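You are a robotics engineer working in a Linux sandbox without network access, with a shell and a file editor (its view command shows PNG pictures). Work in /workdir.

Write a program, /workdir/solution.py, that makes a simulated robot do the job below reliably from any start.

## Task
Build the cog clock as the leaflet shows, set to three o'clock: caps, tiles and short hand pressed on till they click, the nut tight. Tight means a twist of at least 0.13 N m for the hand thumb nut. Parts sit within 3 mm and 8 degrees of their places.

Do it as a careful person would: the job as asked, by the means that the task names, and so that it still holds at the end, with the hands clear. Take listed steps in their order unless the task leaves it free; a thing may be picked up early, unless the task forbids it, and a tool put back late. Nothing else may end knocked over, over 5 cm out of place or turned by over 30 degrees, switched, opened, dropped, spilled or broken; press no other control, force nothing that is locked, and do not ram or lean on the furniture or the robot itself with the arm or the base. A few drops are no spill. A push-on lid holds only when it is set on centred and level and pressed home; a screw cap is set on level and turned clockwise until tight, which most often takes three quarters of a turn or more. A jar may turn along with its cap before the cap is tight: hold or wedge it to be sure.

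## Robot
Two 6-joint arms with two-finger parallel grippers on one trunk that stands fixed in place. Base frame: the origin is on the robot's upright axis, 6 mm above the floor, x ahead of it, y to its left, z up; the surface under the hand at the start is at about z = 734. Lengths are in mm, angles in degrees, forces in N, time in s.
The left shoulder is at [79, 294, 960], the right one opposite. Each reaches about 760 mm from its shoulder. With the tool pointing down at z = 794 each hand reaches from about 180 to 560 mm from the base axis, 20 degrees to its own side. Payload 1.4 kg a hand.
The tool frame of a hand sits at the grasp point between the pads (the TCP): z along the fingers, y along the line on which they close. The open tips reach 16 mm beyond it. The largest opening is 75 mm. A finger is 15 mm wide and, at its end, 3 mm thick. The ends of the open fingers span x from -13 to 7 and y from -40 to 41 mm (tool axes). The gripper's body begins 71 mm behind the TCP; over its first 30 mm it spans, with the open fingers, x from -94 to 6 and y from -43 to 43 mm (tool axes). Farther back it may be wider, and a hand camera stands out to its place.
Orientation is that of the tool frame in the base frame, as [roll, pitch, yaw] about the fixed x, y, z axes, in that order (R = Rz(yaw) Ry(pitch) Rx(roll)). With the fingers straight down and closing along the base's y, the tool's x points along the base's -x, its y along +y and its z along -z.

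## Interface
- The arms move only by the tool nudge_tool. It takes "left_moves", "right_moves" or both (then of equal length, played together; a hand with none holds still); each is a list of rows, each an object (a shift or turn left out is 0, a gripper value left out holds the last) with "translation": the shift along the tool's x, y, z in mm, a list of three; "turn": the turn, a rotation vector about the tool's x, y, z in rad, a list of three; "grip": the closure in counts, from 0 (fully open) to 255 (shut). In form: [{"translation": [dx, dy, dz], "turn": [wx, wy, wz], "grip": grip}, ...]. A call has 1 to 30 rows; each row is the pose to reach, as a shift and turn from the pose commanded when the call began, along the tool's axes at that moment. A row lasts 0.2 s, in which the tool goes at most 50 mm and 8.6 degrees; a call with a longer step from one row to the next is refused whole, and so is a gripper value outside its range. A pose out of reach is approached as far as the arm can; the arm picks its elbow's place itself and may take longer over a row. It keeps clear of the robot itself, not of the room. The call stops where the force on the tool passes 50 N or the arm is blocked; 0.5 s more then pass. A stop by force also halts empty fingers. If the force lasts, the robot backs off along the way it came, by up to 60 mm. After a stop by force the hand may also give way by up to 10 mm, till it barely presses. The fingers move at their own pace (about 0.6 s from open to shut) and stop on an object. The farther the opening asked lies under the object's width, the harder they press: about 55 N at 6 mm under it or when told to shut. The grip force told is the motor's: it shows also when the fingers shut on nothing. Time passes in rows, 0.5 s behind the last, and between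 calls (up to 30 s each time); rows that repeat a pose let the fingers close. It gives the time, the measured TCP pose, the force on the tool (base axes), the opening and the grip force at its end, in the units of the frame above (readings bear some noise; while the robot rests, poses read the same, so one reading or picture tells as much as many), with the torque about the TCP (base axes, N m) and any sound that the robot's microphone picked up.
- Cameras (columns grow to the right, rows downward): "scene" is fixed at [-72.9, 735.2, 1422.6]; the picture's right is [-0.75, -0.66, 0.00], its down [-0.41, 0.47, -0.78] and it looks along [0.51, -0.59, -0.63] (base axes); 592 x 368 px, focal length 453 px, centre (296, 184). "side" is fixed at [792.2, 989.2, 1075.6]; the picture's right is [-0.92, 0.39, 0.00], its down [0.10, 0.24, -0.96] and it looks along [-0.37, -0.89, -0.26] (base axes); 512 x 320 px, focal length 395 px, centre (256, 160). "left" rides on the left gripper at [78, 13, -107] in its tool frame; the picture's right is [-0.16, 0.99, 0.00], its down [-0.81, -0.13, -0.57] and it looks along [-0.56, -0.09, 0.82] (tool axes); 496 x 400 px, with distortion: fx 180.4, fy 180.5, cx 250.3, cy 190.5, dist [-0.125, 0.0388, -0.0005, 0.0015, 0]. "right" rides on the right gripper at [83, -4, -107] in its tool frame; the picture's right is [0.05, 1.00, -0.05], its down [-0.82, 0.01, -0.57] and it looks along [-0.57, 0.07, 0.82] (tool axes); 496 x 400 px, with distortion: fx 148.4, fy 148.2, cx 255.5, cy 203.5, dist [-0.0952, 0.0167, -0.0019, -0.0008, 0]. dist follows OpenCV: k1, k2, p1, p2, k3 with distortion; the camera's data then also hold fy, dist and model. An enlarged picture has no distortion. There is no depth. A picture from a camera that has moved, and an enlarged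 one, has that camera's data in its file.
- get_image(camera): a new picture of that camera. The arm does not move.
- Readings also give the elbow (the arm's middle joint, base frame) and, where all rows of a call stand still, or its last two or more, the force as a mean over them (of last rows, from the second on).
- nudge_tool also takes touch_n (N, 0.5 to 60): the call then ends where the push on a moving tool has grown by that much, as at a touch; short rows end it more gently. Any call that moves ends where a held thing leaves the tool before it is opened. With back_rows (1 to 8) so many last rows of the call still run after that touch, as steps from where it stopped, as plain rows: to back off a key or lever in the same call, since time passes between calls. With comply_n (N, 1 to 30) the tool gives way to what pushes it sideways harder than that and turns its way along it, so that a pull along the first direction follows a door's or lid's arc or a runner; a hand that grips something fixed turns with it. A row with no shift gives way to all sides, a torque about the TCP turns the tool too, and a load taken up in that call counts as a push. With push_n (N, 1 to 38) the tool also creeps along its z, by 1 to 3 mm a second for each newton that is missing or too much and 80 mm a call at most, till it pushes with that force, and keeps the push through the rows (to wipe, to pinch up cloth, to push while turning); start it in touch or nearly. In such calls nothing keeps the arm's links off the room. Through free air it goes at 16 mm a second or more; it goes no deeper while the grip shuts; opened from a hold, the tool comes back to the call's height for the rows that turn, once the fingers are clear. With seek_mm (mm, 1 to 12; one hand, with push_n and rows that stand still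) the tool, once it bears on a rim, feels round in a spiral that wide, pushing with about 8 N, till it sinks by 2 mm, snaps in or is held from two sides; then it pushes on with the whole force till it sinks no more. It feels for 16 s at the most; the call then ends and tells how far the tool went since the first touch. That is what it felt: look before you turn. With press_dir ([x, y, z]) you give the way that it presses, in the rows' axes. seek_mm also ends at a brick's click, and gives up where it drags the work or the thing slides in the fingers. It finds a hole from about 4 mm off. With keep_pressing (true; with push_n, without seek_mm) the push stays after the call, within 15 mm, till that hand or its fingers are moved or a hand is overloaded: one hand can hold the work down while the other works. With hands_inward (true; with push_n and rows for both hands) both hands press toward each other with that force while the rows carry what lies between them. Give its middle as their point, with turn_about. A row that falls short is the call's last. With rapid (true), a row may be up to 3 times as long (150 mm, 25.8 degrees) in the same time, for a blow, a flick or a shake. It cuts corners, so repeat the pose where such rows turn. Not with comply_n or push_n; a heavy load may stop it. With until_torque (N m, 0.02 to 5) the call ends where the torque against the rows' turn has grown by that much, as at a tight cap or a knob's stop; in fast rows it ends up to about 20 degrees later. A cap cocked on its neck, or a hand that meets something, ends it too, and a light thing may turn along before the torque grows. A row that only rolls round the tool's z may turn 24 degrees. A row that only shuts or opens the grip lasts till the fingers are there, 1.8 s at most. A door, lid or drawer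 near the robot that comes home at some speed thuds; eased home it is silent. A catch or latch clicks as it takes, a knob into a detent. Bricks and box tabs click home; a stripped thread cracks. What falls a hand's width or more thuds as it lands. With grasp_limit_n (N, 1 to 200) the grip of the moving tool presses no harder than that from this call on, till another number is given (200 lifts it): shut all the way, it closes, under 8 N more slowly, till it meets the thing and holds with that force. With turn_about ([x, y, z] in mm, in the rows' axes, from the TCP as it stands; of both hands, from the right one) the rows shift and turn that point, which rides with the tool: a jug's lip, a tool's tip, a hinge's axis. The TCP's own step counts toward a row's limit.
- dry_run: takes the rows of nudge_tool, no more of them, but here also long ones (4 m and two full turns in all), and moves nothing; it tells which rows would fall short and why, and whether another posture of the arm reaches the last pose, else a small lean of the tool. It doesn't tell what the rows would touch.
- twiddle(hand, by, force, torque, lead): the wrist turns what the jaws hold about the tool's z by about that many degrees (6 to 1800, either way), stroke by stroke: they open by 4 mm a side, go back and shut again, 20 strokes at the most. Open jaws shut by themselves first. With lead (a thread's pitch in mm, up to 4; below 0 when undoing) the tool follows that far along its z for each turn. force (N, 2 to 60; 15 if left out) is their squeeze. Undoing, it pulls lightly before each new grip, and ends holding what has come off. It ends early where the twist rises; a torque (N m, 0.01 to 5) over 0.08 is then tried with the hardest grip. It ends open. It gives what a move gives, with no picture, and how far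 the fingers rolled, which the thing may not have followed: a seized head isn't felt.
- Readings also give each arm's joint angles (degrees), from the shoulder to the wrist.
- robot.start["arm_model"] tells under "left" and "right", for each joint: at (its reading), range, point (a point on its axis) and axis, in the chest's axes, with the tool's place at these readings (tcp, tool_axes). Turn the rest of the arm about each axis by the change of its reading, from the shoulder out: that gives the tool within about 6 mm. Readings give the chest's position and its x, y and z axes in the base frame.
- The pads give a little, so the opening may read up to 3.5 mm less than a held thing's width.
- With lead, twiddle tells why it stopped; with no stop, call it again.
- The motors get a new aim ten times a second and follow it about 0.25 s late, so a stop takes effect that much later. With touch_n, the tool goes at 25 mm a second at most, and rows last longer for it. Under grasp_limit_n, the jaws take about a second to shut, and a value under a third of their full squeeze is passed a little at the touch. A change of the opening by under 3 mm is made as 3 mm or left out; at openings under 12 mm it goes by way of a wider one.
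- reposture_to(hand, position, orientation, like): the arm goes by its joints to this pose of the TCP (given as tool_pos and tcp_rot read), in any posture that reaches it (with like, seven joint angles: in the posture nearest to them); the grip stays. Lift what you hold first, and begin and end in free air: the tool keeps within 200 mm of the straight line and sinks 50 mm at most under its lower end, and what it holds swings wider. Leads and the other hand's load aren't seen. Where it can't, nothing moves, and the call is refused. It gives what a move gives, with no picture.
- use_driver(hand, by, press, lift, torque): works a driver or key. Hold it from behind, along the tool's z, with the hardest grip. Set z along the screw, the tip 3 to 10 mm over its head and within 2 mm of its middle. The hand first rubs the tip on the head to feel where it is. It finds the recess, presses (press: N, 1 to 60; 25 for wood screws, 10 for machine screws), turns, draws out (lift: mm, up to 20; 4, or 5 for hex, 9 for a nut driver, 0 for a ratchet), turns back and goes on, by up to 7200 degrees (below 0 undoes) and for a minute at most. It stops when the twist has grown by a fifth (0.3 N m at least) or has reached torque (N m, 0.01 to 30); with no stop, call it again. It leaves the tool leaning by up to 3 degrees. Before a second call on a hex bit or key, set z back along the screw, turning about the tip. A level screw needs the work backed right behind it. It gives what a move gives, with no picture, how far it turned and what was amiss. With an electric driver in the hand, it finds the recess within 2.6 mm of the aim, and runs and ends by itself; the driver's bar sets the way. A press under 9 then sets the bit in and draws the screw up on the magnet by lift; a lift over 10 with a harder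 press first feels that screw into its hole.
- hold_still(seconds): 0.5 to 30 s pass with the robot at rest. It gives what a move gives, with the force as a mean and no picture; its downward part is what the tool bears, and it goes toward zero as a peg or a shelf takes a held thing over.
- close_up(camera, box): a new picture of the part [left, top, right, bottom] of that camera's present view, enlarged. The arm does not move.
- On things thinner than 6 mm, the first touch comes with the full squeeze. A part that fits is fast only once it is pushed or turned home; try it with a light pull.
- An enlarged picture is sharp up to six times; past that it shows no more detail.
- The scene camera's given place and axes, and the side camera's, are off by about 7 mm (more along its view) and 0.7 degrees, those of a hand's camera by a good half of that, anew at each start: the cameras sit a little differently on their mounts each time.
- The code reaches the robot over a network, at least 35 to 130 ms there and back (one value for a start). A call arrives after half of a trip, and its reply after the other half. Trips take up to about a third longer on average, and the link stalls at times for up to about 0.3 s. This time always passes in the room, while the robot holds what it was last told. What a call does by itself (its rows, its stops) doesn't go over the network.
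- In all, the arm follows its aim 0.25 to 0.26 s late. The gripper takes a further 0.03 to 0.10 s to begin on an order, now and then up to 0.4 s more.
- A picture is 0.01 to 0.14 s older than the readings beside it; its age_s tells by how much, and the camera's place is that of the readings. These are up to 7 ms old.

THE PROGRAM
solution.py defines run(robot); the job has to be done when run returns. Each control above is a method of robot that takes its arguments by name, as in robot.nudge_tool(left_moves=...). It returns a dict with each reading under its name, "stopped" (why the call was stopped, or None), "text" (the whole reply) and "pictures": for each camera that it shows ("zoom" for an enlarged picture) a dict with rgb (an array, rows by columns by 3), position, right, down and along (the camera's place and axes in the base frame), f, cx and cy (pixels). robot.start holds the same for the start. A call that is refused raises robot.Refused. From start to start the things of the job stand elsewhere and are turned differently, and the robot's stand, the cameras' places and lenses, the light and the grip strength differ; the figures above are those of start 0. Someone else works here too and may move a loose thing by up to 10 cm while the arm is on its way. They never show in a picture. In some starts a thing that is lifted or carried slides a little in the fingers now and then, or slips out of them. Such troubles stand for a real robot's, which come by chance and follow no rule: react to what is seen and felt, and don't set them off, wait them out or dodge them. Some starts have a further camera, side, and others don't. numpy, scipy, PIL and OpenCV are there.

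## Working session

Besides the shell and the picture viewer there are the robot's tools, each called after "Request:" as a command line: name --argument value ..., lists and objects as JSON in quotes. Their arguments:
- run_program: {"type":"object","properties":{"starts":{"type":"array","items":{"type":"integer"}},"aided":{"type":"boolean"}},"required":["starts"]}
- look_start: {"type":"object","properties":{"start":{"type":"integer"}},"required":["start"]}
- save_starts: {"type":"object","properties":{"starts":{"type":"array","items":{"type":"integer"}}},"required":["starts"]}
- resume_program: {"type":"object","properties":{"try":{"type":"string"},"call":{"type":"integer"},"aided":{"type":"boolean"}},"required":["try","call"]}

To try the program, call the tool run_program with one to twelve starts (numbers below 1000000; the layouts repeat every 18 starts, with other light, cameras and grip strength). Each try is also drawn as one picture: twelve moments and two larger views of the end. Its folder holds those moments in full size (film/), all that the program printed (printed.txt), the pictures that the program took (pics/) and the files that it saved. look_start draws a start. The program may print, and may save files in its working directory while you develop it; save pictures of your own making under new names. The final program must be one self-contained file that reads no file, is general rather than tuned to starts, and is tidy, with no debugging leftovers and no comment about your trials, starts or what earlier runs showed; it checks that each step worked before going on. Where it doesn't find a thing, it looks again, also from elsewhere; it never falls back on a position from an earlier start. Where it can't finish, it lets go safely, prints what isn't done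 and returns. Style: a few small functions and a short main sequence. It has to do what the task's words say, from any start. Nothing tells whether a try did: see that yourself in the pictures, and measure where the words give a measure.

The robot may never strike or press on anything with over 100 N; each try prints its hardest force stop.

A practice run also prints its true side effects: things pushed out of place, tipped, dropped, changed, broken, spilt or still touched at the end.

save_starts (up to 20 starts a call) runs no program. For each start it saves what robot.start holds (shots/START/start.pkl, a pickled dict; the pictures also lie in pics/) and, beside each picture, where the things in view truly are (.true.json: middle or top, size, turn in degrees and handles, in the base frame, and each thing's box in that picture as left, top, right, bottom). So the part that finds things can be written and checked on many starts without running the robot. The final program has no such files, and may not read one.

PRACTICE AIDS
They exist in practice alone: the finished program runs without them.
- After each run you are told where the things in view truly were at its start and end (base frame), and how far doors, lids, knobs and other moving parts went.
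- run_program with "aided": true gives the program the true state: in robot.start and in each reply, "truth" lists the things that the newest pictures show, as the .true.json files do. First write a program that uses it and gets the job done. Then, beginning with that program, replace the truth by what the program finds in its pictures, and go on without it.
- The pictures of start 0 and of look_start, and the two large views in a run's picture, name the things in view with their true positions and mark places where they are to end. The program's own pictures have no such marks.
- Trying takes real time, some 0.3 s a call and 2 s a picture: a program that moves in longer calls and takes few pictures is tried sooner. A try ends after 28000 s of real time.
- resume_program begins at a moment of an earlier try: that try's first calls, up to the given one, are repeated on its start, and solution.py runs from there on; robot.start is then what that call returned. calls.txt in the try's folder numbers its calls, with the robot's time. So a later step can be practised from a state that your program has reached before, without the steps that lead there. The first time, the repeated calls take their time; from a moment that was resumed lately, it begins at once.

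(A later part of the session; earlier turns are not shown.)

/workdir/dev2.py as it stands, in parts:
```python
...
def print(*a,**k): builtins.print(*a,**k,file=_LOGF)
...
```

Request:
run_program --starts '[200,201,202,203,204,205,206,207,208,209,210,211]'

```text
start 200: the program ran to its end; ended at 1330 s after 917 calls; force stops 0; side effects: none; picture: runs/064_start200/film.png
truly, at the start (base frame, mm): copper cog wheel middle [353.0, 133.0, 746.0], turned -133.0 degrees; silver cog wheel middle [484.0, 184.0, 748.0], turned -42.0 degrees; teal cog wheel middle [669.0, 233.0, 748.0], turned 143.0 degrees; gold cog wheel middle [404.0, 323.0, 748.0], turned 48.0 degrees; red cog wheel middle [503.0, 276.0, 748.0], turned -160.0 degrees; blue cog wheel middle [581.0, 226.0, 748.0], turned -72.0 degrees; long clock hand middle [677.0, -288.0, 746.0], turned -104.0 degrees; arbor cap middle [449.0, -298.0, 747.0], turned 0.0 degrees; arbor cap middle [565.0, -368.0, 747.0], turned -88.0 degrees; arbor cap middle [381.0, -110.0, 747.0], turned 69.0 degrees; number twelve tile middle [398.0, -287.0, 747.0], turned 51.0 degrees; number three tile middle [556.0, -414.0, 736.0], turned 116.0 degrees; number six tile middle [387.0, -161.0, 747.0], turned -32.0 degrees; number nine tile middle [385.0, -39.0, 747.0], turned 145.0 degrees; short clock hand middle [513.0, -244.0, 746.0], turned 91.0 degrees; hand thumb nut middle [508.0, -309.0, 747.0], turned 172.0 degrees
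truly, at the end (base frame, mm): copper cog wheel middle [559.0, 17.0, 776.0], turned -38.0 degrees; silver cog wheel middle [565.0, -67.0, 776.0], turned -83.0 degrees; teal cog wheel middle [490.0, -30.0, 776.0], turned 115.0 degrees; gold cog wheel middle [586.0, -23.0, 788.0], turned 20.0 degrees; red cog wheel middle [511.0, 13.0, 788.0], turned 174.0 degrees; blue cog wheel middle [517.0, -70.0, 788.0], turned -104.0 degrees; long clock hand middle [572.0, -25.0, 820.0], turned 4.0 degrees; arbor cap middle [517.0, -70.0, 799.0], turned 28.0 degrees; arbor cap middle [511.0, 13.0, 799.0], turned -52.0 degrees; arbor cap middle [586.0, -23.0, 799.0], turned 67.0 degrees; number twelve tile middle [632.0, -20.0, 774.0], turned -85.0 degrees; number three tile middle [545.0, -121.0, 774.0], turned -86.0 degrees; number six tile middle [444.0, -34.0, 774.0], turned -85.0 degrees; number nine tile middle [531.0, 67.0, 774.0], turned -86.0 degrees; short clock hand middle [540.0, -48.0, 812.0], turned -86.0 degrees; hand thumb nut middle [538.0, -27.0, 829.0], turned -3.0 degrees

start 201: the program ran to its end; ended at 1143 s after 827 calls; force stops 0; side effects: none; picture: runs/064_start201/film.png
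truly, at the start (base frame, mm): copper cog wheel middle [438.0, 325.0, 754.0], turned 136.0 degrees; silver cog wheel middle [294.0, 285.0, 754.0], turned -150.0 degrees; teal cog wheel middle [603.0, 313.0, 751.0], turned 140.0 degrees; gold cog wheel middle [349.0, 363.0, 754.0], turned -172.0 degrees; red cog wheel middle [279.0, 415.0, 754.0], turned 87.0 degrees; blue cog wheel middle [505.0, 454.0, 754.0], turned -122.0 degrees; long clock hand middle [625.0, 91.0, 742.0], turned -78.0 degrees; arbor cap middle [300.0, -101.0, 754.0], turned 22.0 degrees; arbor cap middle [276.0, 79.0, 743.0], turned 24.0 degrees; arbor cap middle [322.0, -165.0, 754.0], turned 63.0 degrees; number twelve tile middle [434.0, -253.0, 743.0], turned 111.0 degrees; number three tile middle [326.0, -215.0, 753.0], turned 33.0 degrees; number six tile middle [310.0, -69.0, 753.0], turned 83.0 degrees; number nine tile middle [272.0, 28.0, 743.0], turned 11.0 degrees; short clock hand middle [411.0, -69.0, 753.0], turned -102.0 degrees; hand thumb nut middle [467.0, -136.0, 753.0], turned -20.0 degrees
truly, at the end (base frame, mm): copper cog wheel middle [471.0, 164.0, 781.0], turned 114.0 degrees; silver cog wheel middle [471.0, 84.0, 781.0], turned -150.0 degrees; teal cog wheel middle [402.0, 124.0, 781.0], turned 108.0 degrees; gold cog wheel middle [494.0, 124.0, 793.0], turned 156.0 degrees; red cog wheel middle [425.0, 165.0, 793.0], turned 6.0 degrees; blue cog wheel middle [425.0, 84.0, 793.0], turned -168.0 degrees; long clock hand middle [481.0, 124.0, 824.0], turned -1.0 degrees; arbor cap middle [425.0, 165.0, 804.0], turned 77.0 degrees; arbor cap middle [495.0, 124.0, 804.0], turned -55.0 degrees; arbor cap middle [425.0, 85.0, 804.0], turned 93.0 degrees; number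 twelve tile middle [539.0, 124.0, 779.0], turned -90.0 degrees; number three tile middle [448.0, 34.0, 779.0], turned -90.0 degrees; number six tile middle [358.0, 125.0, 779.0], turned -90.0 degrees; number nine tile middle [449.0, 215.0, 779.0], turned -90.0 degrees; short clock hand middle [448.0, 104.0, 816.0], turned -90.0 degrees; hand thumb nut middle [448.0, 124.0, 832.0], turned 2.0 degrees

start 202: the program ran to its end; ended at 1082 s after 779 calls; force stops 0; side effects: none; picture: runs/064_start202/film.png
truly, at the start (base frame, mm): copper cog wheel middle [284.0, 198.0, 759.0], turned -7.0 degrees; silver cog wheel middle [461.0, 314.0, 760.0], turned -56.0 degrees; teal cog wheel middle [576.0, 400.0, 757.0], turned -21.0 degrees; gold cog wheel middle [431.0, 240.0, 760.0], turned 98.0 degrees; red cog wheel middle [433.0, 421.0, 756.0], turned 88.0 degrees; blue cog wheel middle [534.0, 305.0, 760.0], turned 34.0 degrees; long clock hand middle [507.0, -265.0, 758.0], turned -23.0 degrees; arbor cap middle [382.0, -219.0, 759.0], turned 50.0 degrees; arbor cap middle [267.0, -160.0, 759.0], turned -123.0 degrees; arbor cap middle [272.0, 47.0, 759.0], turned -126.0 degrees; number twelve tile middle [286.0, 87.0, 759.0], turned -51.0 degrees; number three tile middle [284.0, -268.0, 759.0], turned 143.0 degrees; number six tile middle [412.0, -332.0, 748.0], turned 83.0 degrees; number nine tile middle [354.0, -102.0, 759.0], turned 109.0 degrees; short clock hand middle [317.0, -314.0, 758.0], turned -80.0 degrees; hand thumb nut middle [257.0, -223.0, 759.0], turned 139.0 degrees
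truly, at the end (base frame, mm): copper cog wheel middle [466.0, 88.0, 788.0], turned 34.0 degrees; silver cog wheel middle [453.0, 3.0, 788.0], turned -99.0 degrees; teal cog wheel middle [387.0, 56.0, 788.0], turned -99.0 degrees; gold cog wheel middle [484.0, 42.0, 801.0], turned 69.0 degrees; red cog wheel middle [417.0, 95.0, 801.0], turned -3.0 degrees; blue cog wheel middle [405.0, 10.0, 801.0], turned -15.0 degrees; long clock hand middle [469.0, 43.0, 834.0], turned -10.0 degrees; arbor cap middle [417.0, 95.0, 813.0], turned 78.0 degrees; arbor cap middle [404.0, 11.0, 813.0], turned -108.0 degrees; arbor cap middle [484.0, 41.0, 813.0], turned -99.0 degrees; number twelve tile middle [530.0, 34.0, 786.0], turned -99.0 degrees; number three tile middle [420.0, -46.0, 786.0], turned -99.0 degrees; number six tile middle [340.0, 64.0, 786.0], turned -99.0 degrees; number nine tile middle [450.0, 144.0, 786.0], turned -99.0 degrees; short clock hand middle [432.0, 27.0, 825.0], turned -98.0 degrees; hand thumb nut middle [435.0, 49.0, 843.0], turned 172.0 degrees

start 203: the program ran to its end; ended at 1170 s after 836 calls; force stops 0; side effects: none; picture: runs/064_start203/film.png
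truly, at the start (base frame, mm): copper cog wheel middle [252.0, 161.0, 760.0], turned 84.0 degrees; silver cog wheel middle [457.0, 330.0, 764.0], turned -25.0 degrees; teal cog wheel middle [615.0, 230.0, 753.0], turned -37.0 degrees; gold cog wheel middle [265.0, 232.0, 761.0], turned -6.0 degrees; red cog wheel middle [318.0, 299.0, 764.0], turned -94.0 degrees; blue cog wheel middle [439.0, 215.0, 764.0], turned -19.0 degrees; long clock hand middle [555.0, -276.0, 759.0], turned 6.0 degrees; arbor cap middle [303.0, -324.0, 764.0], turned -131.0 degrees; arbor cap middle [255.0, -162.0, 764.0], turned -170.0 degrees; arbor cap middle [345.0, -339.0, 764.0], turned -2.0 degrees; number twelve tile middle [218.0, -358.0, 756.0], turned 106.0 degrees; number three tile middle [307.0, -249.0, 763.0], turned 180.0 degrees; number six tile middle [263.0, -210.0, 763.0], turned 95.0 degrees; number nine tile middle [336.0, -279.0, 763.0], turned 174.0 degrees; short clock hand middle [352.0, -166.0, 763.0], turned -5.0 degrees; hand thumb nut middle [254.0, -289.0, 763.0], turned -8.0 degrees
truly, at the end (base frame, mm): copper cog wheel middle [435.0, 26.0, 791.0], turned -173.0 degrees; silver cog wheel middle [428.0, -54.0, 791.0], turned -77.0 degrees; teal cog wheel middle [363.0, -8.0, 791.0], turned -77.0 degrees; gold cog wheel middle [455.0, -16.0, 803.0], turned 115.0 degrees; red cog wheel middle [389.0, 30.0, 803.0], turned -113.0 degrees; blue cog wheel middle [382.0, -50.0, 803.0], turned -47.0 degrees; long clock hand middle [441.0, -15.0, 834.0], turned -7.0 degrees; arbor cap middle [382.0, -50.0, 814.0], turned -92.0 degrees; arbor cap middle [455.0, -16.0, 814.0], turned 167.0 degrees; arbor cap middle [389.0, 30.0, 814.0], turned 42.0 degrees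; number twelve tile middle [499.0, -20.0, 790.0], turned -96.0 degrees; number three tile middle [400.0, -102.0, 790.0], turned -96.0 degrees; number six tile middle [318.0, -3.0, 790.0], turned -96.0 degrees; number nine tile middle [417.0, 79.0, 790.0], turned -95.0 degrees; short clock hand middle [407.0, -32.0, 826.0], turned -95.0 degrees; hand thumb nut middle [409.0, -12.0, 843.0], turned -49.0 degrees

start 204: the program ran to its end; ended at 1149 s after 795 calls; force stops 0; side effects: none; picture: runs/064_start204/film.png
truly, at the start (base frame, mm): copper cog wheel middle [345.0, 302.0, 765.0], turned -170.0 degrees; silver cog wheel middle [534.0, 345.0, 765.0], turned -102.0 degrees; teal cog wheel middle [613.0, 391.0, 765.0], turned -92.0 degrees; gold cog wheel middle [473.0, 288.0, 765.0], turned 10.0 degrees; red cog wheel middle [524.0, 430.0, 765.0], turned -119.0 degrees; blue cog wheel middle [367.0, 497.0, 765.0], turned 10.0 degrees; long clock hand middle [565.0, -89.0, 764.0], turned 121.0 degrees; arbor cap middle [305.0, -35.0, 754.0], turned 150.0 degrees; arbor cap middle [307.0, 9.0, 757.0], turned -81.0 degrees; number twelve tile middle [410.0, -183.0, 765.0], turned 127.0 degrees; number three tile middle [300.0, -78.0, 754.0], turned -34.0 degrees; number six tile middle [350.0, -238.0, 765.0], turned 42.0 degrees; number nine tile middle [393.0, -229.0, 765.0], turned 130.0 degrees; short clock hand middle [476.0, -88.0, 764.0], turned 28.0 degrees; hand thumb nut middle [368.0, -82.0, 765.0], turned -173.0 degrees; clock panel middle [485.0, 127.0, 805.0], turned -90.0 degrees
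truly, at the end (base frame, mm): copper cog wheel middle [500.0, 171.0, 794.0], turned 174.0 degrees; silver cog wheel middle [500.0, 86.0, 794.0], turned -133.0 degrees; teal cog wheel middle [426.0, 128.0, 794.0], turned -126.0 degrees; gold cog wheel middle [525.0, 128.0, 807.0], turned -6.0 degrees; red cog wheel middle [450.0, 171.0, 807.0], turned -150.0 degrees; blue cog wheel middle [450.0, 86.0, 807.0], turned -49.0 degrees; long clock hand middle [510.0, 127.0, 840.0], turned -1.0 degrees; arbor cap middle [450.0, 86.0, 818.0], turned -164.0 degrees; arbor cap middle [451.0, 171.0, 818.0], turned 132.0 degrees; arbor cap middle [524.0, 128.0, 818.0], turned 89.0 degrees; number twelve tile middle [571.0, 128.0, 792.0], turned -90.0 degrees; number three tile middle [475.0, 32.0, 792.0], turned -90.0 degrees; number six tile middle [379.0, 128.0, 792.0], turned -90.0 degrees; number nine tile middle [475.0, 224.0, 792.0], turned -90.0 degrees; short clock hand middle [475.0, 106.0, 831.0], turned -90.0 degrees; hand thumb nut middle [475.0, 128.0, 848.0], turned 158.0 degrees

start 205: the program ran to its end; ended at 1086 s after 758 calls; force stops 0; side effects: none; picture: runs/064_start205/film.png
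truly, at the start (base frame, mm): copper cog wheel middle [235.0, 265.0, 761.0], turned -108.0 degrees; silver cog wheel middle [375.0, 286.0, 761.0], turned 164.0 degrees; teal cog wheel middle [442.0, 445.0, 761.0], turned -84.0 degrees; gold cog wheel middle [486.0, 293.0, 761.0], turned 132.0 degrees; red cog wheel middle [215.0, 358.0, 761.0], turned 94.0 degrees; blue cog wheel middle [336.0, 436.0, 761.0], turned 55.0 degrees; long clock hand middle [507.0, -121.0, 759.0], turned -140.0 degrees; arbor cap middle [414.0, -297.0, 750.0], turned 163.0 degrees; arbor cap middle [255.0, 13.0, 760.0], turned -59.0 degrees; arbor cap middle [258.0, -106.0, 750.0], turned 91.0 degrees; number twelve tile middle [296.0, -222.0, 760.0], turned 86.0 degrees; number three tile middle [431.0, -246.0, 760.0], turned -14.0 degrees; number six tile middle [319.0, -278.0, 760.0], turned 147.0 degrees; number nine tile middle [356.0, -135.0, 760.0], turned 156.0 degrees; short clock hand middle [297.0, -142.0, 759.0], turned -6.0 degrees; hand thumb nut middle [397.0, -127.0, 760.0], turned -145.0 degrees
truly, at the end (base frame, mm): copper cog wheel middle [421.0, 143.0, 788.0], turned -53.0 degrees; silver cog wheel middle [431.0, 61.0, 788.0], turned 132.0 degrees; teal cog wheel middle [355.0, 94.0, 788.0], turned -143.0 degrees; gold cog wheel middle [450.0, 104.0, 801.0], turned 109.0 degrees; red cog wheel middle [374.0, 137.0, 801.0], turned 156.0 degrees; blue cog wheel middle [384.0, 55.0, 801.0], turned -6.0 degrees; long clock hand middle [436.0, 103.0, 833.0], turned 6.0 degrees; arbor cap middle [384.0, 55.0, 812.0], turned -148.0 degrees; arbor cap middle [450.0, 104.0, 812.0], turned -23.0 degrees; arbor cap middle [374.0, 137.0, 812.0], turned -131.0 degrees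; number twelve tile middle [495.0, 110.0, 787.0], turned -84.0 degrees; number three tile middle [413.0, 6.0, 787.0], turned -83.0 degrees; number six tile middle [310.0, 88.0, 787.0], turned -84.0 degrees; number nine tile middle [392.0, 192.0, 787.0], turned -84.0 degrees; short clock hand middle [405.0, 78.0, 824.0], turned -83.0 degrees; hand thumb nut middle [403.0, 99.0, 841.0], turned 42.0 degrees

start 206: the program ran to its end; ended at 1320 s after 897 calls; force stops 0; side effects: none; picture: runs/064_start206/film.png
truly, at the start (base frame, mm): copper cog wheel middle [344.0, 132.0, 744.0], turned 7.0 degrees; silver cog wheel middle [574.0, 438.0, 748.0], turned 150.0 degrees; teal cog wheel middle [644.0, 267.0, 748.0], turned 64.0 degrees; gold cog wheel middle [502.0, 251.0, 748.0], turned -104.0 degrees; red cog wheel middle [382.0, 320.0, 748.0], turned -104.0 degrees; blue cog wheel middle [587.0, 371.0, 748.0], turned 142.0 degrees; long clock hand middle [677.0, -134.0, 749.0], turned -167.0 degrees; arbor cap middle [390.0, -55.0, 748.0], turned -114.0 degrees; number twelve tile middle [443.0, -252.0, 747.0], turned 114.0 degrees; number three tile middle [551.0, -110.0, 747.0], turned 116.0 degrees; number six tile middle [591.0, -304.0, 741.0], turned 20.0 degrees; number nine tile middle [509.0, -146.0, 747.0], turned -6.0 degrees; short clock hand middle [379.0, -148.0, 747.0], turned 151.0 degrees; hand thumb nut middle [490.0, -203.0, 747.0], turned -37.0 degrees; clock panel middle [530.0, 81.0, 787.0], turned -84.0 degrees; clock board middle [515.0, 80.0, 737.0], turned -84.0 degrees
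truly, at the end (base frame, mm): copper cog wheel middle [537.0, 124.0, 776.0], turned 85.0 degrees; silver cog wheel middle [547.0, 41.0, 776.0], turned 109.0 degrees; teal cog wheel middle [470.0, 74.0, 776.0], turned 31.0 degrees; gold cog wheel middle [566.0, 85.0, 789.0], turned -126.0 degrees; red cog wheel middle [489.0, 119.0, 789.0], turned -126.0 degrees; blue cog wheel middle [499.0, 35.0, 789.0], turned 103.0 degrees; long clock hand middle [552.0, 83.0, 821.0], turned 6.0 degrees; arbor cap middle [499.0, 35.0, 800.0], turned 162.0 degrees; arbor cap middle [489.0, 118.0, 800.0], turned -150.0 degrees; arbor cap middle [566.0, 85.0, 800.0], turned -95.0 degrees; number twelve tile middle [612.0, 90.0, 775.0], turned -83.0 degrees; number three tile middle [529.0, -15.0, 775.0], turned -83.0 degrees; number six tile middle [424.0, 69.0, 775.0], turned -83.0 degrees; number nine tile middle [507.0, 174.0, 775.0], turned -83.0 degrees; short clock hand middle [520.0, 58.0, 813.0], turned -84.0 degrees; hand thumb nut middle [518.0, 80.0, 830.0], turned 125.0 degrees

start 207: the program ran to its end; ended at 1204 s after 887 calls; force stops 0; side effects: none; picture: runs/064_start207/film.png
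truly, at the start (base frame, mm): copper cog wheel middle [246.0, 302.0, 754.0], turned 107.0 degrees; silver cog wheel middle [468.0, 410.0, 756.0], turned -18.0 degrees; teal cog wheel middle [581.0, 270.0, 752.0], turned -52.0 degrees; gold cog wheel middle [314.0, 369.0, 756.0], turned 89.0 degrees; red cog wheel middle [400.0, 249.0, 756.0], turned 109.0 degrees; blue cog wheel middle [450.0, 324.0, 756.0], turned -69.0 degrees; long clock hand middle [595.0, -153.0, 754.0], turned 24.0 degrees; arbor cap middle [508.0, -245.0, 756.0], turned 103.0 degrees; arbor cap middle [303.0, 43.0, 756.0], turned -107.0 degrees; arbor cap middle [365.0, -56.0, 756.0], turned 81.0 degrees; number twelve tile middle [400.0, -269.0, 755.0], turned -36.0 degrees; number three tile middle [292.0, -8.0, 755.0], turned -105.0 degrees; number six tile middle [427.0, -308.0, 751.0], turned 82.0 degrees; number nine tile middle [339.0, -269.0, 755.0], turned 104.0 degrees; short clock hand middle [458.0, -87.0, 755.0], turned 51.0 degrees; hand thumb nut middle [368.0, -135.0, 755.0], turned 143.0 degrees
truly, at the end (base frame, mm): copper cog wheel middle [456.0, 119.0, 784.0], turned 136.0 degrees; silver cog wheel middle [463.0, 36.0, 784.0], turned -62.0 degrees; teal cog wheel middle [388.0, 71.0, 784.0], turned -79.0 degrees; gold cog wheel middle [484.0, 79.0, 796.0], turned 35.0 degrees; red cog wheel middle [409.0, 115.0, 796.0], turned 88.0 degrees; blue cog wheel middle [415.0, 32.0, 796.0], turned -108.0 degrees; long clock hand middle [470.0, 78.0, 829.0], turned 4.0 degrees; arbor cap middle [416.0, 32.0, 808.0], turned 129.0 degrees; arbor cap middle [484.0, 79.0, 808.0], turned 0.0 degrees; arbor cap middle [409.0, 115.0, 808.0], turned 100.0 degrees; number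 twelve tile middle [530.0, 83.0, 782.0], turned -85.0 degrees; number three tile middle [444.0, -19.0, 782.0], turned -86.0 degrees; number six tile middle [342.0, 67.0, 782.0], turned -86.0 degrees; number nine tile middle [428.0, 169.0, 782.0], turned -86.0 degrees; short clock hand middle [438.0, 54.0, 820.0], turned -85.0 degrees; hand thumb nut middle [436.0, 75.0, 837.0], turned -70.0 degrees

start 208: the program ran to its end; ended at 1322 s after 906 calls; force stops 0; side effects: none; picture: runs/064_start208/film.png
truly, at the start (base frame, mm): copper cog wheel middle [267.0, 153.0, 762.0], turned -8.0 degrees; silver cog wheel middle [331.0, 320.0, 766.0], turned 178.0 degrees; teal cog wheel middle [389.0, 267.0, 766.0], turned 89.0 degrees; gold cog wheel middle [432.0, 329.0, 766.0], turned -73.0 degrees; red cog wheel middle [506.0, 198.0, 766.0], turned 105.0 degrees; blue cog wheel middle [523.0, 336.0, 766.0], turned -96.0 degrees; long clock hand middle [597.0, -213.0, 754.0], turned -99.0 degrees; arbor cap middle [232.0, -203.0, 755.0], turned -140.0 degrees; arbor cap middle [237.0, -129.0, 755.0], turned 106.0 degrees; arbor cap middle [320.0, -377.0, 755.0], turned 142.0 degrees; number twelve tile middle [253.0, -234.0, 765.0], turned 25.0 degrees; number three tile middle [305.0, -302.0, 765.0], turned 152.0 degrees; number six tile middle [449.0, -179.0, 765.0], turned 169.0 degrees; number nine tile middle [268.0, -321.0, 765.0], turned -75.0 degrees; short clock hand middle [339.0, -234.0, 765.0], turned 164.0 degrees; hand thumb nut middle [481.0, -326.0, 765.0], turned -65.0 degrees
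truly, at the end (base frame, mm): copper cog wheel middle [454.0, 32.0, 793.0], turned 36.0 degrees; silver cog wheel middle [438.0, -49.0, 793.0], turned 133.0 degrees; teal cog wheel middle [376.0, 6.0, 793.0], turned 43.0 degrees; gold cog wheel middle [468.0, -13.0, 806.0], turned -119.0 degrees; red cog wheel middle [407.0, 41.0, 806.0], turned 77.0 degrees; blue cog wheel middle [391.0, -39.0, 806.0], turned -155.0 degrees; long clock hand middle [455.0, -10.0, 837.0], turned -12.0 degrees; arbor cap middle [408.0, 41.0, 817.0], turned -45.0 degrees; arbor cap middle [469.0, -13.0, 817.0], turned -133.0 degrees; arbor cap middle [391.0, -39.0, 817.0], turned -111.0 degrees; number twelve tile middle [513.0, -22.0, 792.0], turned -101.0 degrees; number three tile middle [404.0, -94.0, 792.0], turned -102.0 degrees; number six tile middle [332.0, 15.0, 792.0], turned -102.0 degrees; number nine tile middle [441.0, 87.0, 792.0], turned -101.0 degrees; short clock hand middle [418.0, -24.0, 829.0], turned -101.0 degrees; hand thumb nut middle [422.0, -4.0, 845.0], turned 178.0 degrees
Trying again: the fingers have missed the cap at 8.

start 209: the program ran to its end; ended at 1226 s after 907 calls; force stops 0; side effects: none; picture: runs/064_start209/film.png
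truly, at the start (base frame, mm): copper cog wheel middle [563.0, 444.0, 753.0], turned 103.0 degrees; silver cog wheel middle [492.0, 388.0, 753.0], turned -83.0 degrees; teal cog wheel middle [349.0, 289.0, 753.0], turned -80.0 degrees; gold cog wheel middle [394.0, 490.0, 749.0], turned -44.0 degrees; red cog wheel middle [336.0, 208.0, 748.0], turned -40.0 degrees; blue cog wheel middle [606.0, 335.0, 753.0], turned 82.0 degrees; long clock hand middle [630.0, 0.0, 751.0], turned -127.0 degrees; arbor cap middle [487.0, -77.0, 753.0], turned 45.0 degrees; arbor cap middle [382.0, -118.0, 742.0], turned -136.0 degrees; arbor cap middle [385.0, 90.0, 753.0], turned -125.0 degrees; number twelve tile middle [464.0, -97.0, 752.0], turned 142.0 degrees; number three tile middle [538.0, -59.0, 752.0], turned 65.0 degrees; number six tile middle [474.0, -260.0, 741.0], turned 174.0 degrees; number nine tile middle [401.0, -264.0, 741.0], turned 99.0 degrees; short clock hand middle [585.0, -234.0, 741.0], turned 172.0 degrees; hand thumb nut middle [632.0, -156.0, 752.0], turned 152.0 degrees
truly, at the end (base frame, mm): copper cog wheel middle [548.0, 177.0, 781.0], turned 78.0 degrees; silver cog wheel middle [558.0, 94.0, 781.0], turned -116.0 degrees; teal cog wheel middle [481.0, 127.0, 781.0], turned -100.0 degrees; gold cog wheel middle [577.0, 138.0, 794.0], turned -137.0 degrees; red cog wheel middle [500.0, 171.0, 794.0], turned -59.0 degrees; blue cog wheel middle [510.0, 88.0, 794.0], turned 50.0 degrees; long clock hand middle [563.0, 136.0, 826.0], turned 6.0 degrees; arbor cap middle [500.0, 171.0, 805.0], turned 87.0 degrees; arbor cap middle [509.0, 88.0, 805.0], turned -161.0 degrees; arbor cap middle [577.0, 138.0, 805.0], turned -118.0 degrees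; number twelve tile middle [623.0, 143.0, 780.0], turned -84.0 degrees; number three tile middle [539.0, 38.0, 780.0], turned -84.0 degrees; number six tile middle [434.0, 122.0, 780.0], turned -84.0 degrees; number nine tile middle [518.0, 227.0, 780.0], turned -84.0 degrees; short clock hand middle [531.0, 111.0, 818.0], turned -84.0 degrees; hand thumb nut middle [529.0, 132.0, 835.0], turned 141.0 degrees

start 210: the program ran to its end; ended at 1237 s after 897 calls; force stops 0; side effects: none; picture: runs/064_start210/film.png
truly, at the start (base frame, mm): copper cog wheel middle [406.0, 201.0, 752.0], turned -10.0 degrees; silver cog wheel middle [542.0, 182.0, 752.0], turned -118.0 degrees; teal cog wheel middle [456.0, 295.0, 752.0], turned 85.0 degrees; gold cog wheel middle [458.0, 375.0, 752.0], turned 73.0 degrees; red cog wheel middle [545.0, 358.0, 752.0], turned -124.0 degrees; blue cog wheel middle [328.0, 232.0, 752.0], turned 159.0 degrees; long clock hand middle [505.0, -175.0, 750.0], turned -82.0 degrees; arbor cap middle [247.0, -304.0, 741.0], turned -86.0 degrees; arbor cap middle [298.0, -242.0, 751.0], turned 139.0 degrees; arbor cap middle [367.0, -300.0, 751.0], turned 31.0 degrees; number twelve tile middle [290.0, -153.0, 751.0], turned -47.0 degrees; number three tile middle [286.0, -321.0, 751.0], turned 68.0 degrees; number six tile middle [336.0, -199.0, 751.0], turned 46.0 degrees; number nine tile middle [299.0, -4.0, 751.0], turned -14.0 degrees; short clock hand middle [420.0, -191.0, 750.0], turned 102.0 degrees; hand thumb nut middle [421.0, -272.0, 751.0], turned -123.0 degrees
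truly, at the end (base frame, mm): copper cog wheel middle [479.0, 56.0, 780.0], turned -29.0 degrees; silver cog wheel middle [471.0, -27.0, 780.0], turned -145.0 degrees; teal cog wheel middle [402.0, 22.0, 780.0], turned 48.0 degrees; gold cog wheel middle [499.0, 12.0, 793.0], turned 27.0 degrees; red cog wheel middle [431.0, 61.0, 793.0], turned -167.0 degrees; blue cog wheel middle [423.0, -23.0, 793.0], turned 138.0 degrees; long clock hand middle [485.0, 13.0, 825.0], turned -7.0 degrees; arbor cap middle [499.0, 12.0, 804.0], turned -59.0 degrees; arbor cap middle [423.0, -22.0, 804.0], turned 134.0 degrees; arbor cap middle [431.0, 61.0, 804.0], turned 73.0 degrees; number twelve tile middle [546.0, 7.0, 778.0], turned -96.0 degrees; number three tile middle [441.0, -78.0, 778.0], turned -96.0 degrees; number six tile middle [356.0, 26.0, 778.0], turned -95.0 degrees; number nine tile middle [460.0, 112.0, 778.0], turned -95.0 degrees; short clock hand middle [449.0, -4.0, 816.0], turned -96.0 degrees; hand thumb nut middle [451.0, 17.0, 834.0], turned -17.0 degrees

start 211: the program ran to its end; ended at 1103 s after 823 calls; force stops 0; side effects: none; picture: runs/064_start211/film.png
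truly, at the start (base frame, mm): copper cog wheel middle [287.0, 448.0, 751.0], turned 33.0 degrees; silver cog wheel middle [531.0, 462.0, 751.0], turned 126.0 degrees; teal cog wheel middle [453.0, 384.0, 751.0], turned 20.0 degrees; gold cog wheel middle [528.0, 394.0, 751.0], turned -102.0 degrees; red cog wheel middle [324.0, 351.0, 751.0], turned -16.0 degrees; blue cog wheel middle [471.0, 512.0, 751.0], turned 63.0 degrees; long clock hand middle [615.0, -81.0, 749.0], turned -107.0 degrees; arbor cap middle [502.0, -122.0, 751.0], turned 169.0 degrees; arbor cap middle [434.0, -189.0, 751.0], turned -107.0 degrees; arbor cap middle [333.0, -79.0, 751.0], turned 168.0 degrees; number twelve tile middle [339.0, -181.0, 750.0], turned 61.0 degrees; number three tile middle [372.0, -258.0, 740.0], turned -176.0 degrees; number six tile middle [287.0, 159.0, 740.0], turned -4.0 degrees; number nine tile middle [397.0, -35.0, 750.0], turned -103.0 degrees; short clock hand middle [493.0, -44.0, 750.0], turned -154.0 degrees; hand thumb nut middle [393.0, -71.0, 750.0], turned 125.0 degrees
truly, at the end (base frame, mm): copper cog wheel middle [479.0, 229.0, 779.0], turned -20.0 degrees; silver cog wheel middle [484.0, 147.0, 779.0], turned 88.0 degrees; teal cog wheel middle [410.0, 184.0, 779.0], turned -20.0 degrees; gold cog wheel middle [505.0, 189.0, 791.0], turned -134.0 degrees; red cog wheel middle [431.0, 226.0, 791.0], turned -33.0 degrees; blue cog wheel middle [436.0, 144.0, 791.0], turned 9.0 degrees; long clock hand middle [491.0, 189.0, 823.0], turned 3.0 degrees; arbor cap middle [505.0, 189.0, 802.0], turned -118.0 degrees; arbor cap middle [436.0, 144.0, 802.0], turned -74.0 degrees; arbor cap middle [431.0, 226.0, 802.0], turned -147.0 degrees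; number twelve tile middle [551.0, 192.0, 777.0], turned -86.0 degrees; number three tile middle [463.0, 93.0, 777.0], turned -86.0 degrees; number six tile middle [365.0, 181.0, 777.0], turned -86.0 degrees; number nine tile middle [452.0, 279.0, 777.0], turned -86.0 degrees; short clock hand middle [459.0, 165.0, 815.0], turned -86.0 degrees; hand thumb nut middle [458.0, 186.0, 831.0], turned 36.0 degrees
```

```bash
cd /workdir && cp -r src src_064 && cp solution.py solution_064.py; ls runs/064_start200; for d in runs/064_*; do echo "== $d: $(cat $d/printed.txt | tr '\n' '|')"; done; head -3 runs/064_start200/calls.txt | cut -c1-400; tail -12 runs/064_start200/calls.txt | cut -c1-300; grep -c -iE "snap|click" runs/064_*/calls.txt
```

```text
calls.txt
film
film.png
pics
printed.txt
solution.py
== runs/064_start200: 
== runs/064_start201: 
== runs/064_start202: 
== runs/064_start203: 
== runs/064_start204: 
== runs/064_start205: 
== runs/064_start206: 
== runs/064_start207: 
== runs/064_start208: Trying again: the fingers have missed the cap at 8.|
== runs/064_start209: 
== runs/064_start210: 
== runs/064_start211: 
1 1.0 s nudge_tool
2 1.8 s reposture_to
3 4.3 s nudge_tool
906 1315.3 s close_up
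907 1316.8 s nudge_tool
908 1317.8 s nudge_tool
909 1318.6 s nudge_tool
910 1319.4 s nudge_tool
911 1320.4 s nudge_tool
912 1322.6 s nudge_tool
913 1323.8 s nudge_tool
914 1324.9 s nudge_tool
915 1325.0 s close_up
916 1325.5 s close_up
917 1330.2 s nudge_tool
runs/064_start200/calls.txt:0
runs/064_start201/calls.txt:0
runs/064_start202/calls.txt:0
runs/064_start203/calls.txt:0
runs/064_start204/calls.txt:0
runs/064_start205/calls.txt:0
runs/064_start206/calls.txt:0
runs/064_start207/calls.txt:0
runs/064_start208/calls.txt:0
runs/064_start209/calls.txt:0
runs/064_start210/calls.txt:0
runs/064_start211/calls.txt:0
```

View /workdir/runs/064_start208/film.png

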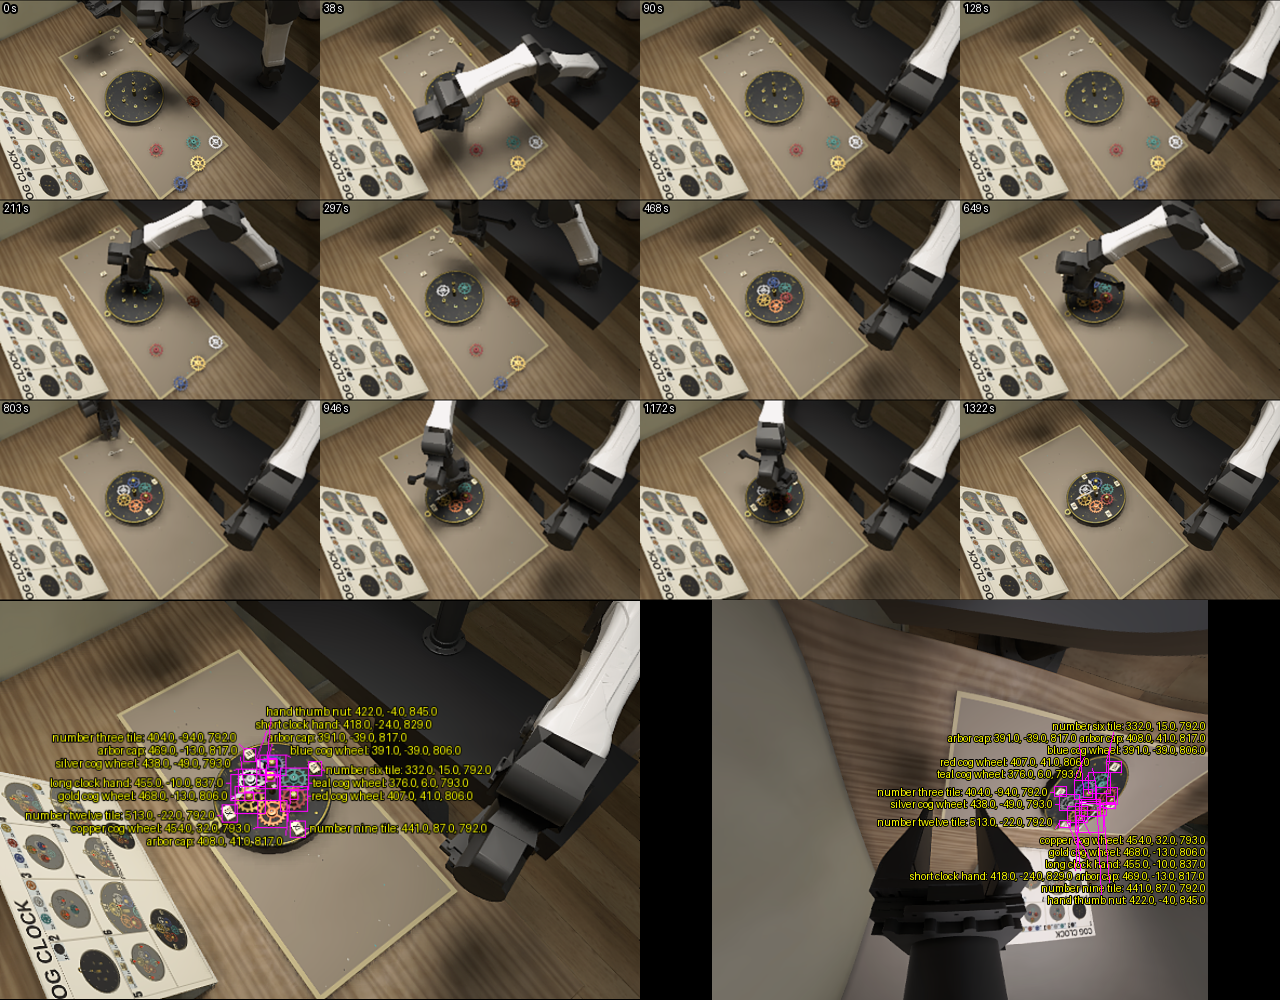

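```bash
cd /workdir; ls shots | tr '\n' ' '; ls runs/064_start208/film; ls runs/064_start208/pics | head -5; ls runs/064_start208/pics | wc -l; cat mk.sh; ls v | head -80 | tr '\n' ' '
```

```text
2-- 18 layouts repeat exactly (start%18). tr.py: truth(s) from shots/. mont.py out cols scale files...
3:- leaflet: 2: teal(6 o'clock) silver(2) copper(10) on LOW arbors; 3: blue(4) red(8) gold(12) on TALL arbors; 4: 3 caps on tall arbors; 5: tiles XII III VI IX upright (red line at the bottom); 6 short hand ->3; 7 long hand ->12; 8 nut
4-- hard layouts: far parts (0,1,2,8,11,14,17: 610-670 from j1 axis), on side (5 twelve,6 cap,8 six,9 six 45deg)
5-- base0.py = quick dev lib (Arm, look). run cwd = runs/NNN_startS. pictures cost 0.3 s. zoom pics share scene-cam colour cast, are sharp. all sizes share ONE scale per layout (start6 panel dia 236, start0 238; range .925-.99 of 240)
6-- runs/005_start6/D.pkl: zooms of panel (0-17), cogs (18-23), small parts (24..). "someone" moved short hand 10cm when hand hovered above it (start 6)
--
0 1 10 11 12 13 14 15 16 17 18 19 2 20 21 22 23 24 25 26 27 28 29 3 30 31 32 33 34 35 36 4 41 5 6 68 7 78 79 8 82 84 85 86 87 88 89 9 90 95 00_0s.png
01_38s.png
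02_90s.png
03_128s.png
04_211s.png
05_297s.png
06_468s.png
07_649s.png
08_803s.png
09_946s.png
10_1172s.png
11_1322s.png
000_left.json
000_left.png
000_right.json
000_right.png
000_scene.json
664
#!/bin/bash
cd /workdir; cat src/*.py dev3.py "$@" > solution.py
python - <<'P'
import ast,builtins,symtable,glob
src=''.join(open(f).read() for f in sorted(glob.glob('/workdir/src/*.py'))); ast.parse(open('/workdir/solution.py').read())
top=symtable.symtable(src,'s','exec'); known={s.get_name() for s in top.get_symbols() if s.is_assigned() or s.is_imported()}|set(dir(builtins))
def walk(t):
    for s in t.get_symbols():
        if s.is_global() and s.get_name() not in known: print('UNDEFINED',s.get_name(),'in',t.get_name())
        if t.get_type()=='function' and s.is_local() and not s.is_referenced() and s.get_name() not in('_','self','.0') and src.count(s.get_name())<2: print('unused',s.get_name(),t.get_name())
    for c in t.get_children(): walk(c)
walk(top)
for i,l in enumerate(src.split('\n')):
    if len(l)>120: print('LONG',i+1,l[:60])
print(src.count('\n'),'lines')
P
a.png b.png c.png m0.png m1.png 
```

```bash
cd /workdir && cmp solution.py solution_064.py && python - <<'P'
import glob,cv2,numpy as np
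ims=[]
for d in sorted(glob.glob('runs/064_*')):
    a=cv2.imread(d+'/pics/000_scene.png'); f=cv2.imread(sorted(glob.glob(d+'/film/*'))[0])
    print(d,a.shape,f.shape)
    h,w=f.shape[:2]
    c=f[int(h*.2):,:int(w*.42)]
    c=cv2.resize(c,(440,520),interpolation=cv2.INTER_CUBIC)
    cv2.putText(c,d[-3:],(5,20),0,.7,(0,255,255),2)
    ims.append(c)
cv2.imwrite('v/leaf064.png',np.vstack([np.hstack(ims[i:i+4]) for i in (0,4,8)]))
P
```

```text
runs/064_start200 (368, 592, 3) (400, 640, 3)
runs/064_start201 (368, 592, 3) (400, 640, 3)
runs/064_start202 (368, 592, 3) (400, 640, 3)
runs/064_start203 (368, 592, 3) (400, 640, 3)
runs/064_start204 (368, 592, 3) (400, 640, 3)
runs/064_start205 (368, 592, 3) (400, 640, 3)
runs/064_start206 (368, 592, 3) (400, 640, 3)
runs/064_start207 (368, 592, 3) (400, 640, 3)
runs/064_start208 (368, 592, 3) (400, 640, 3)
runs/064_start209 (368, 592, 3) (400, 640, 3)
runs/064_start210 (368, 592, 3) (400, 640, 3)
runs/064_start211 (368, 592, 3) (400, 640, 3)
```

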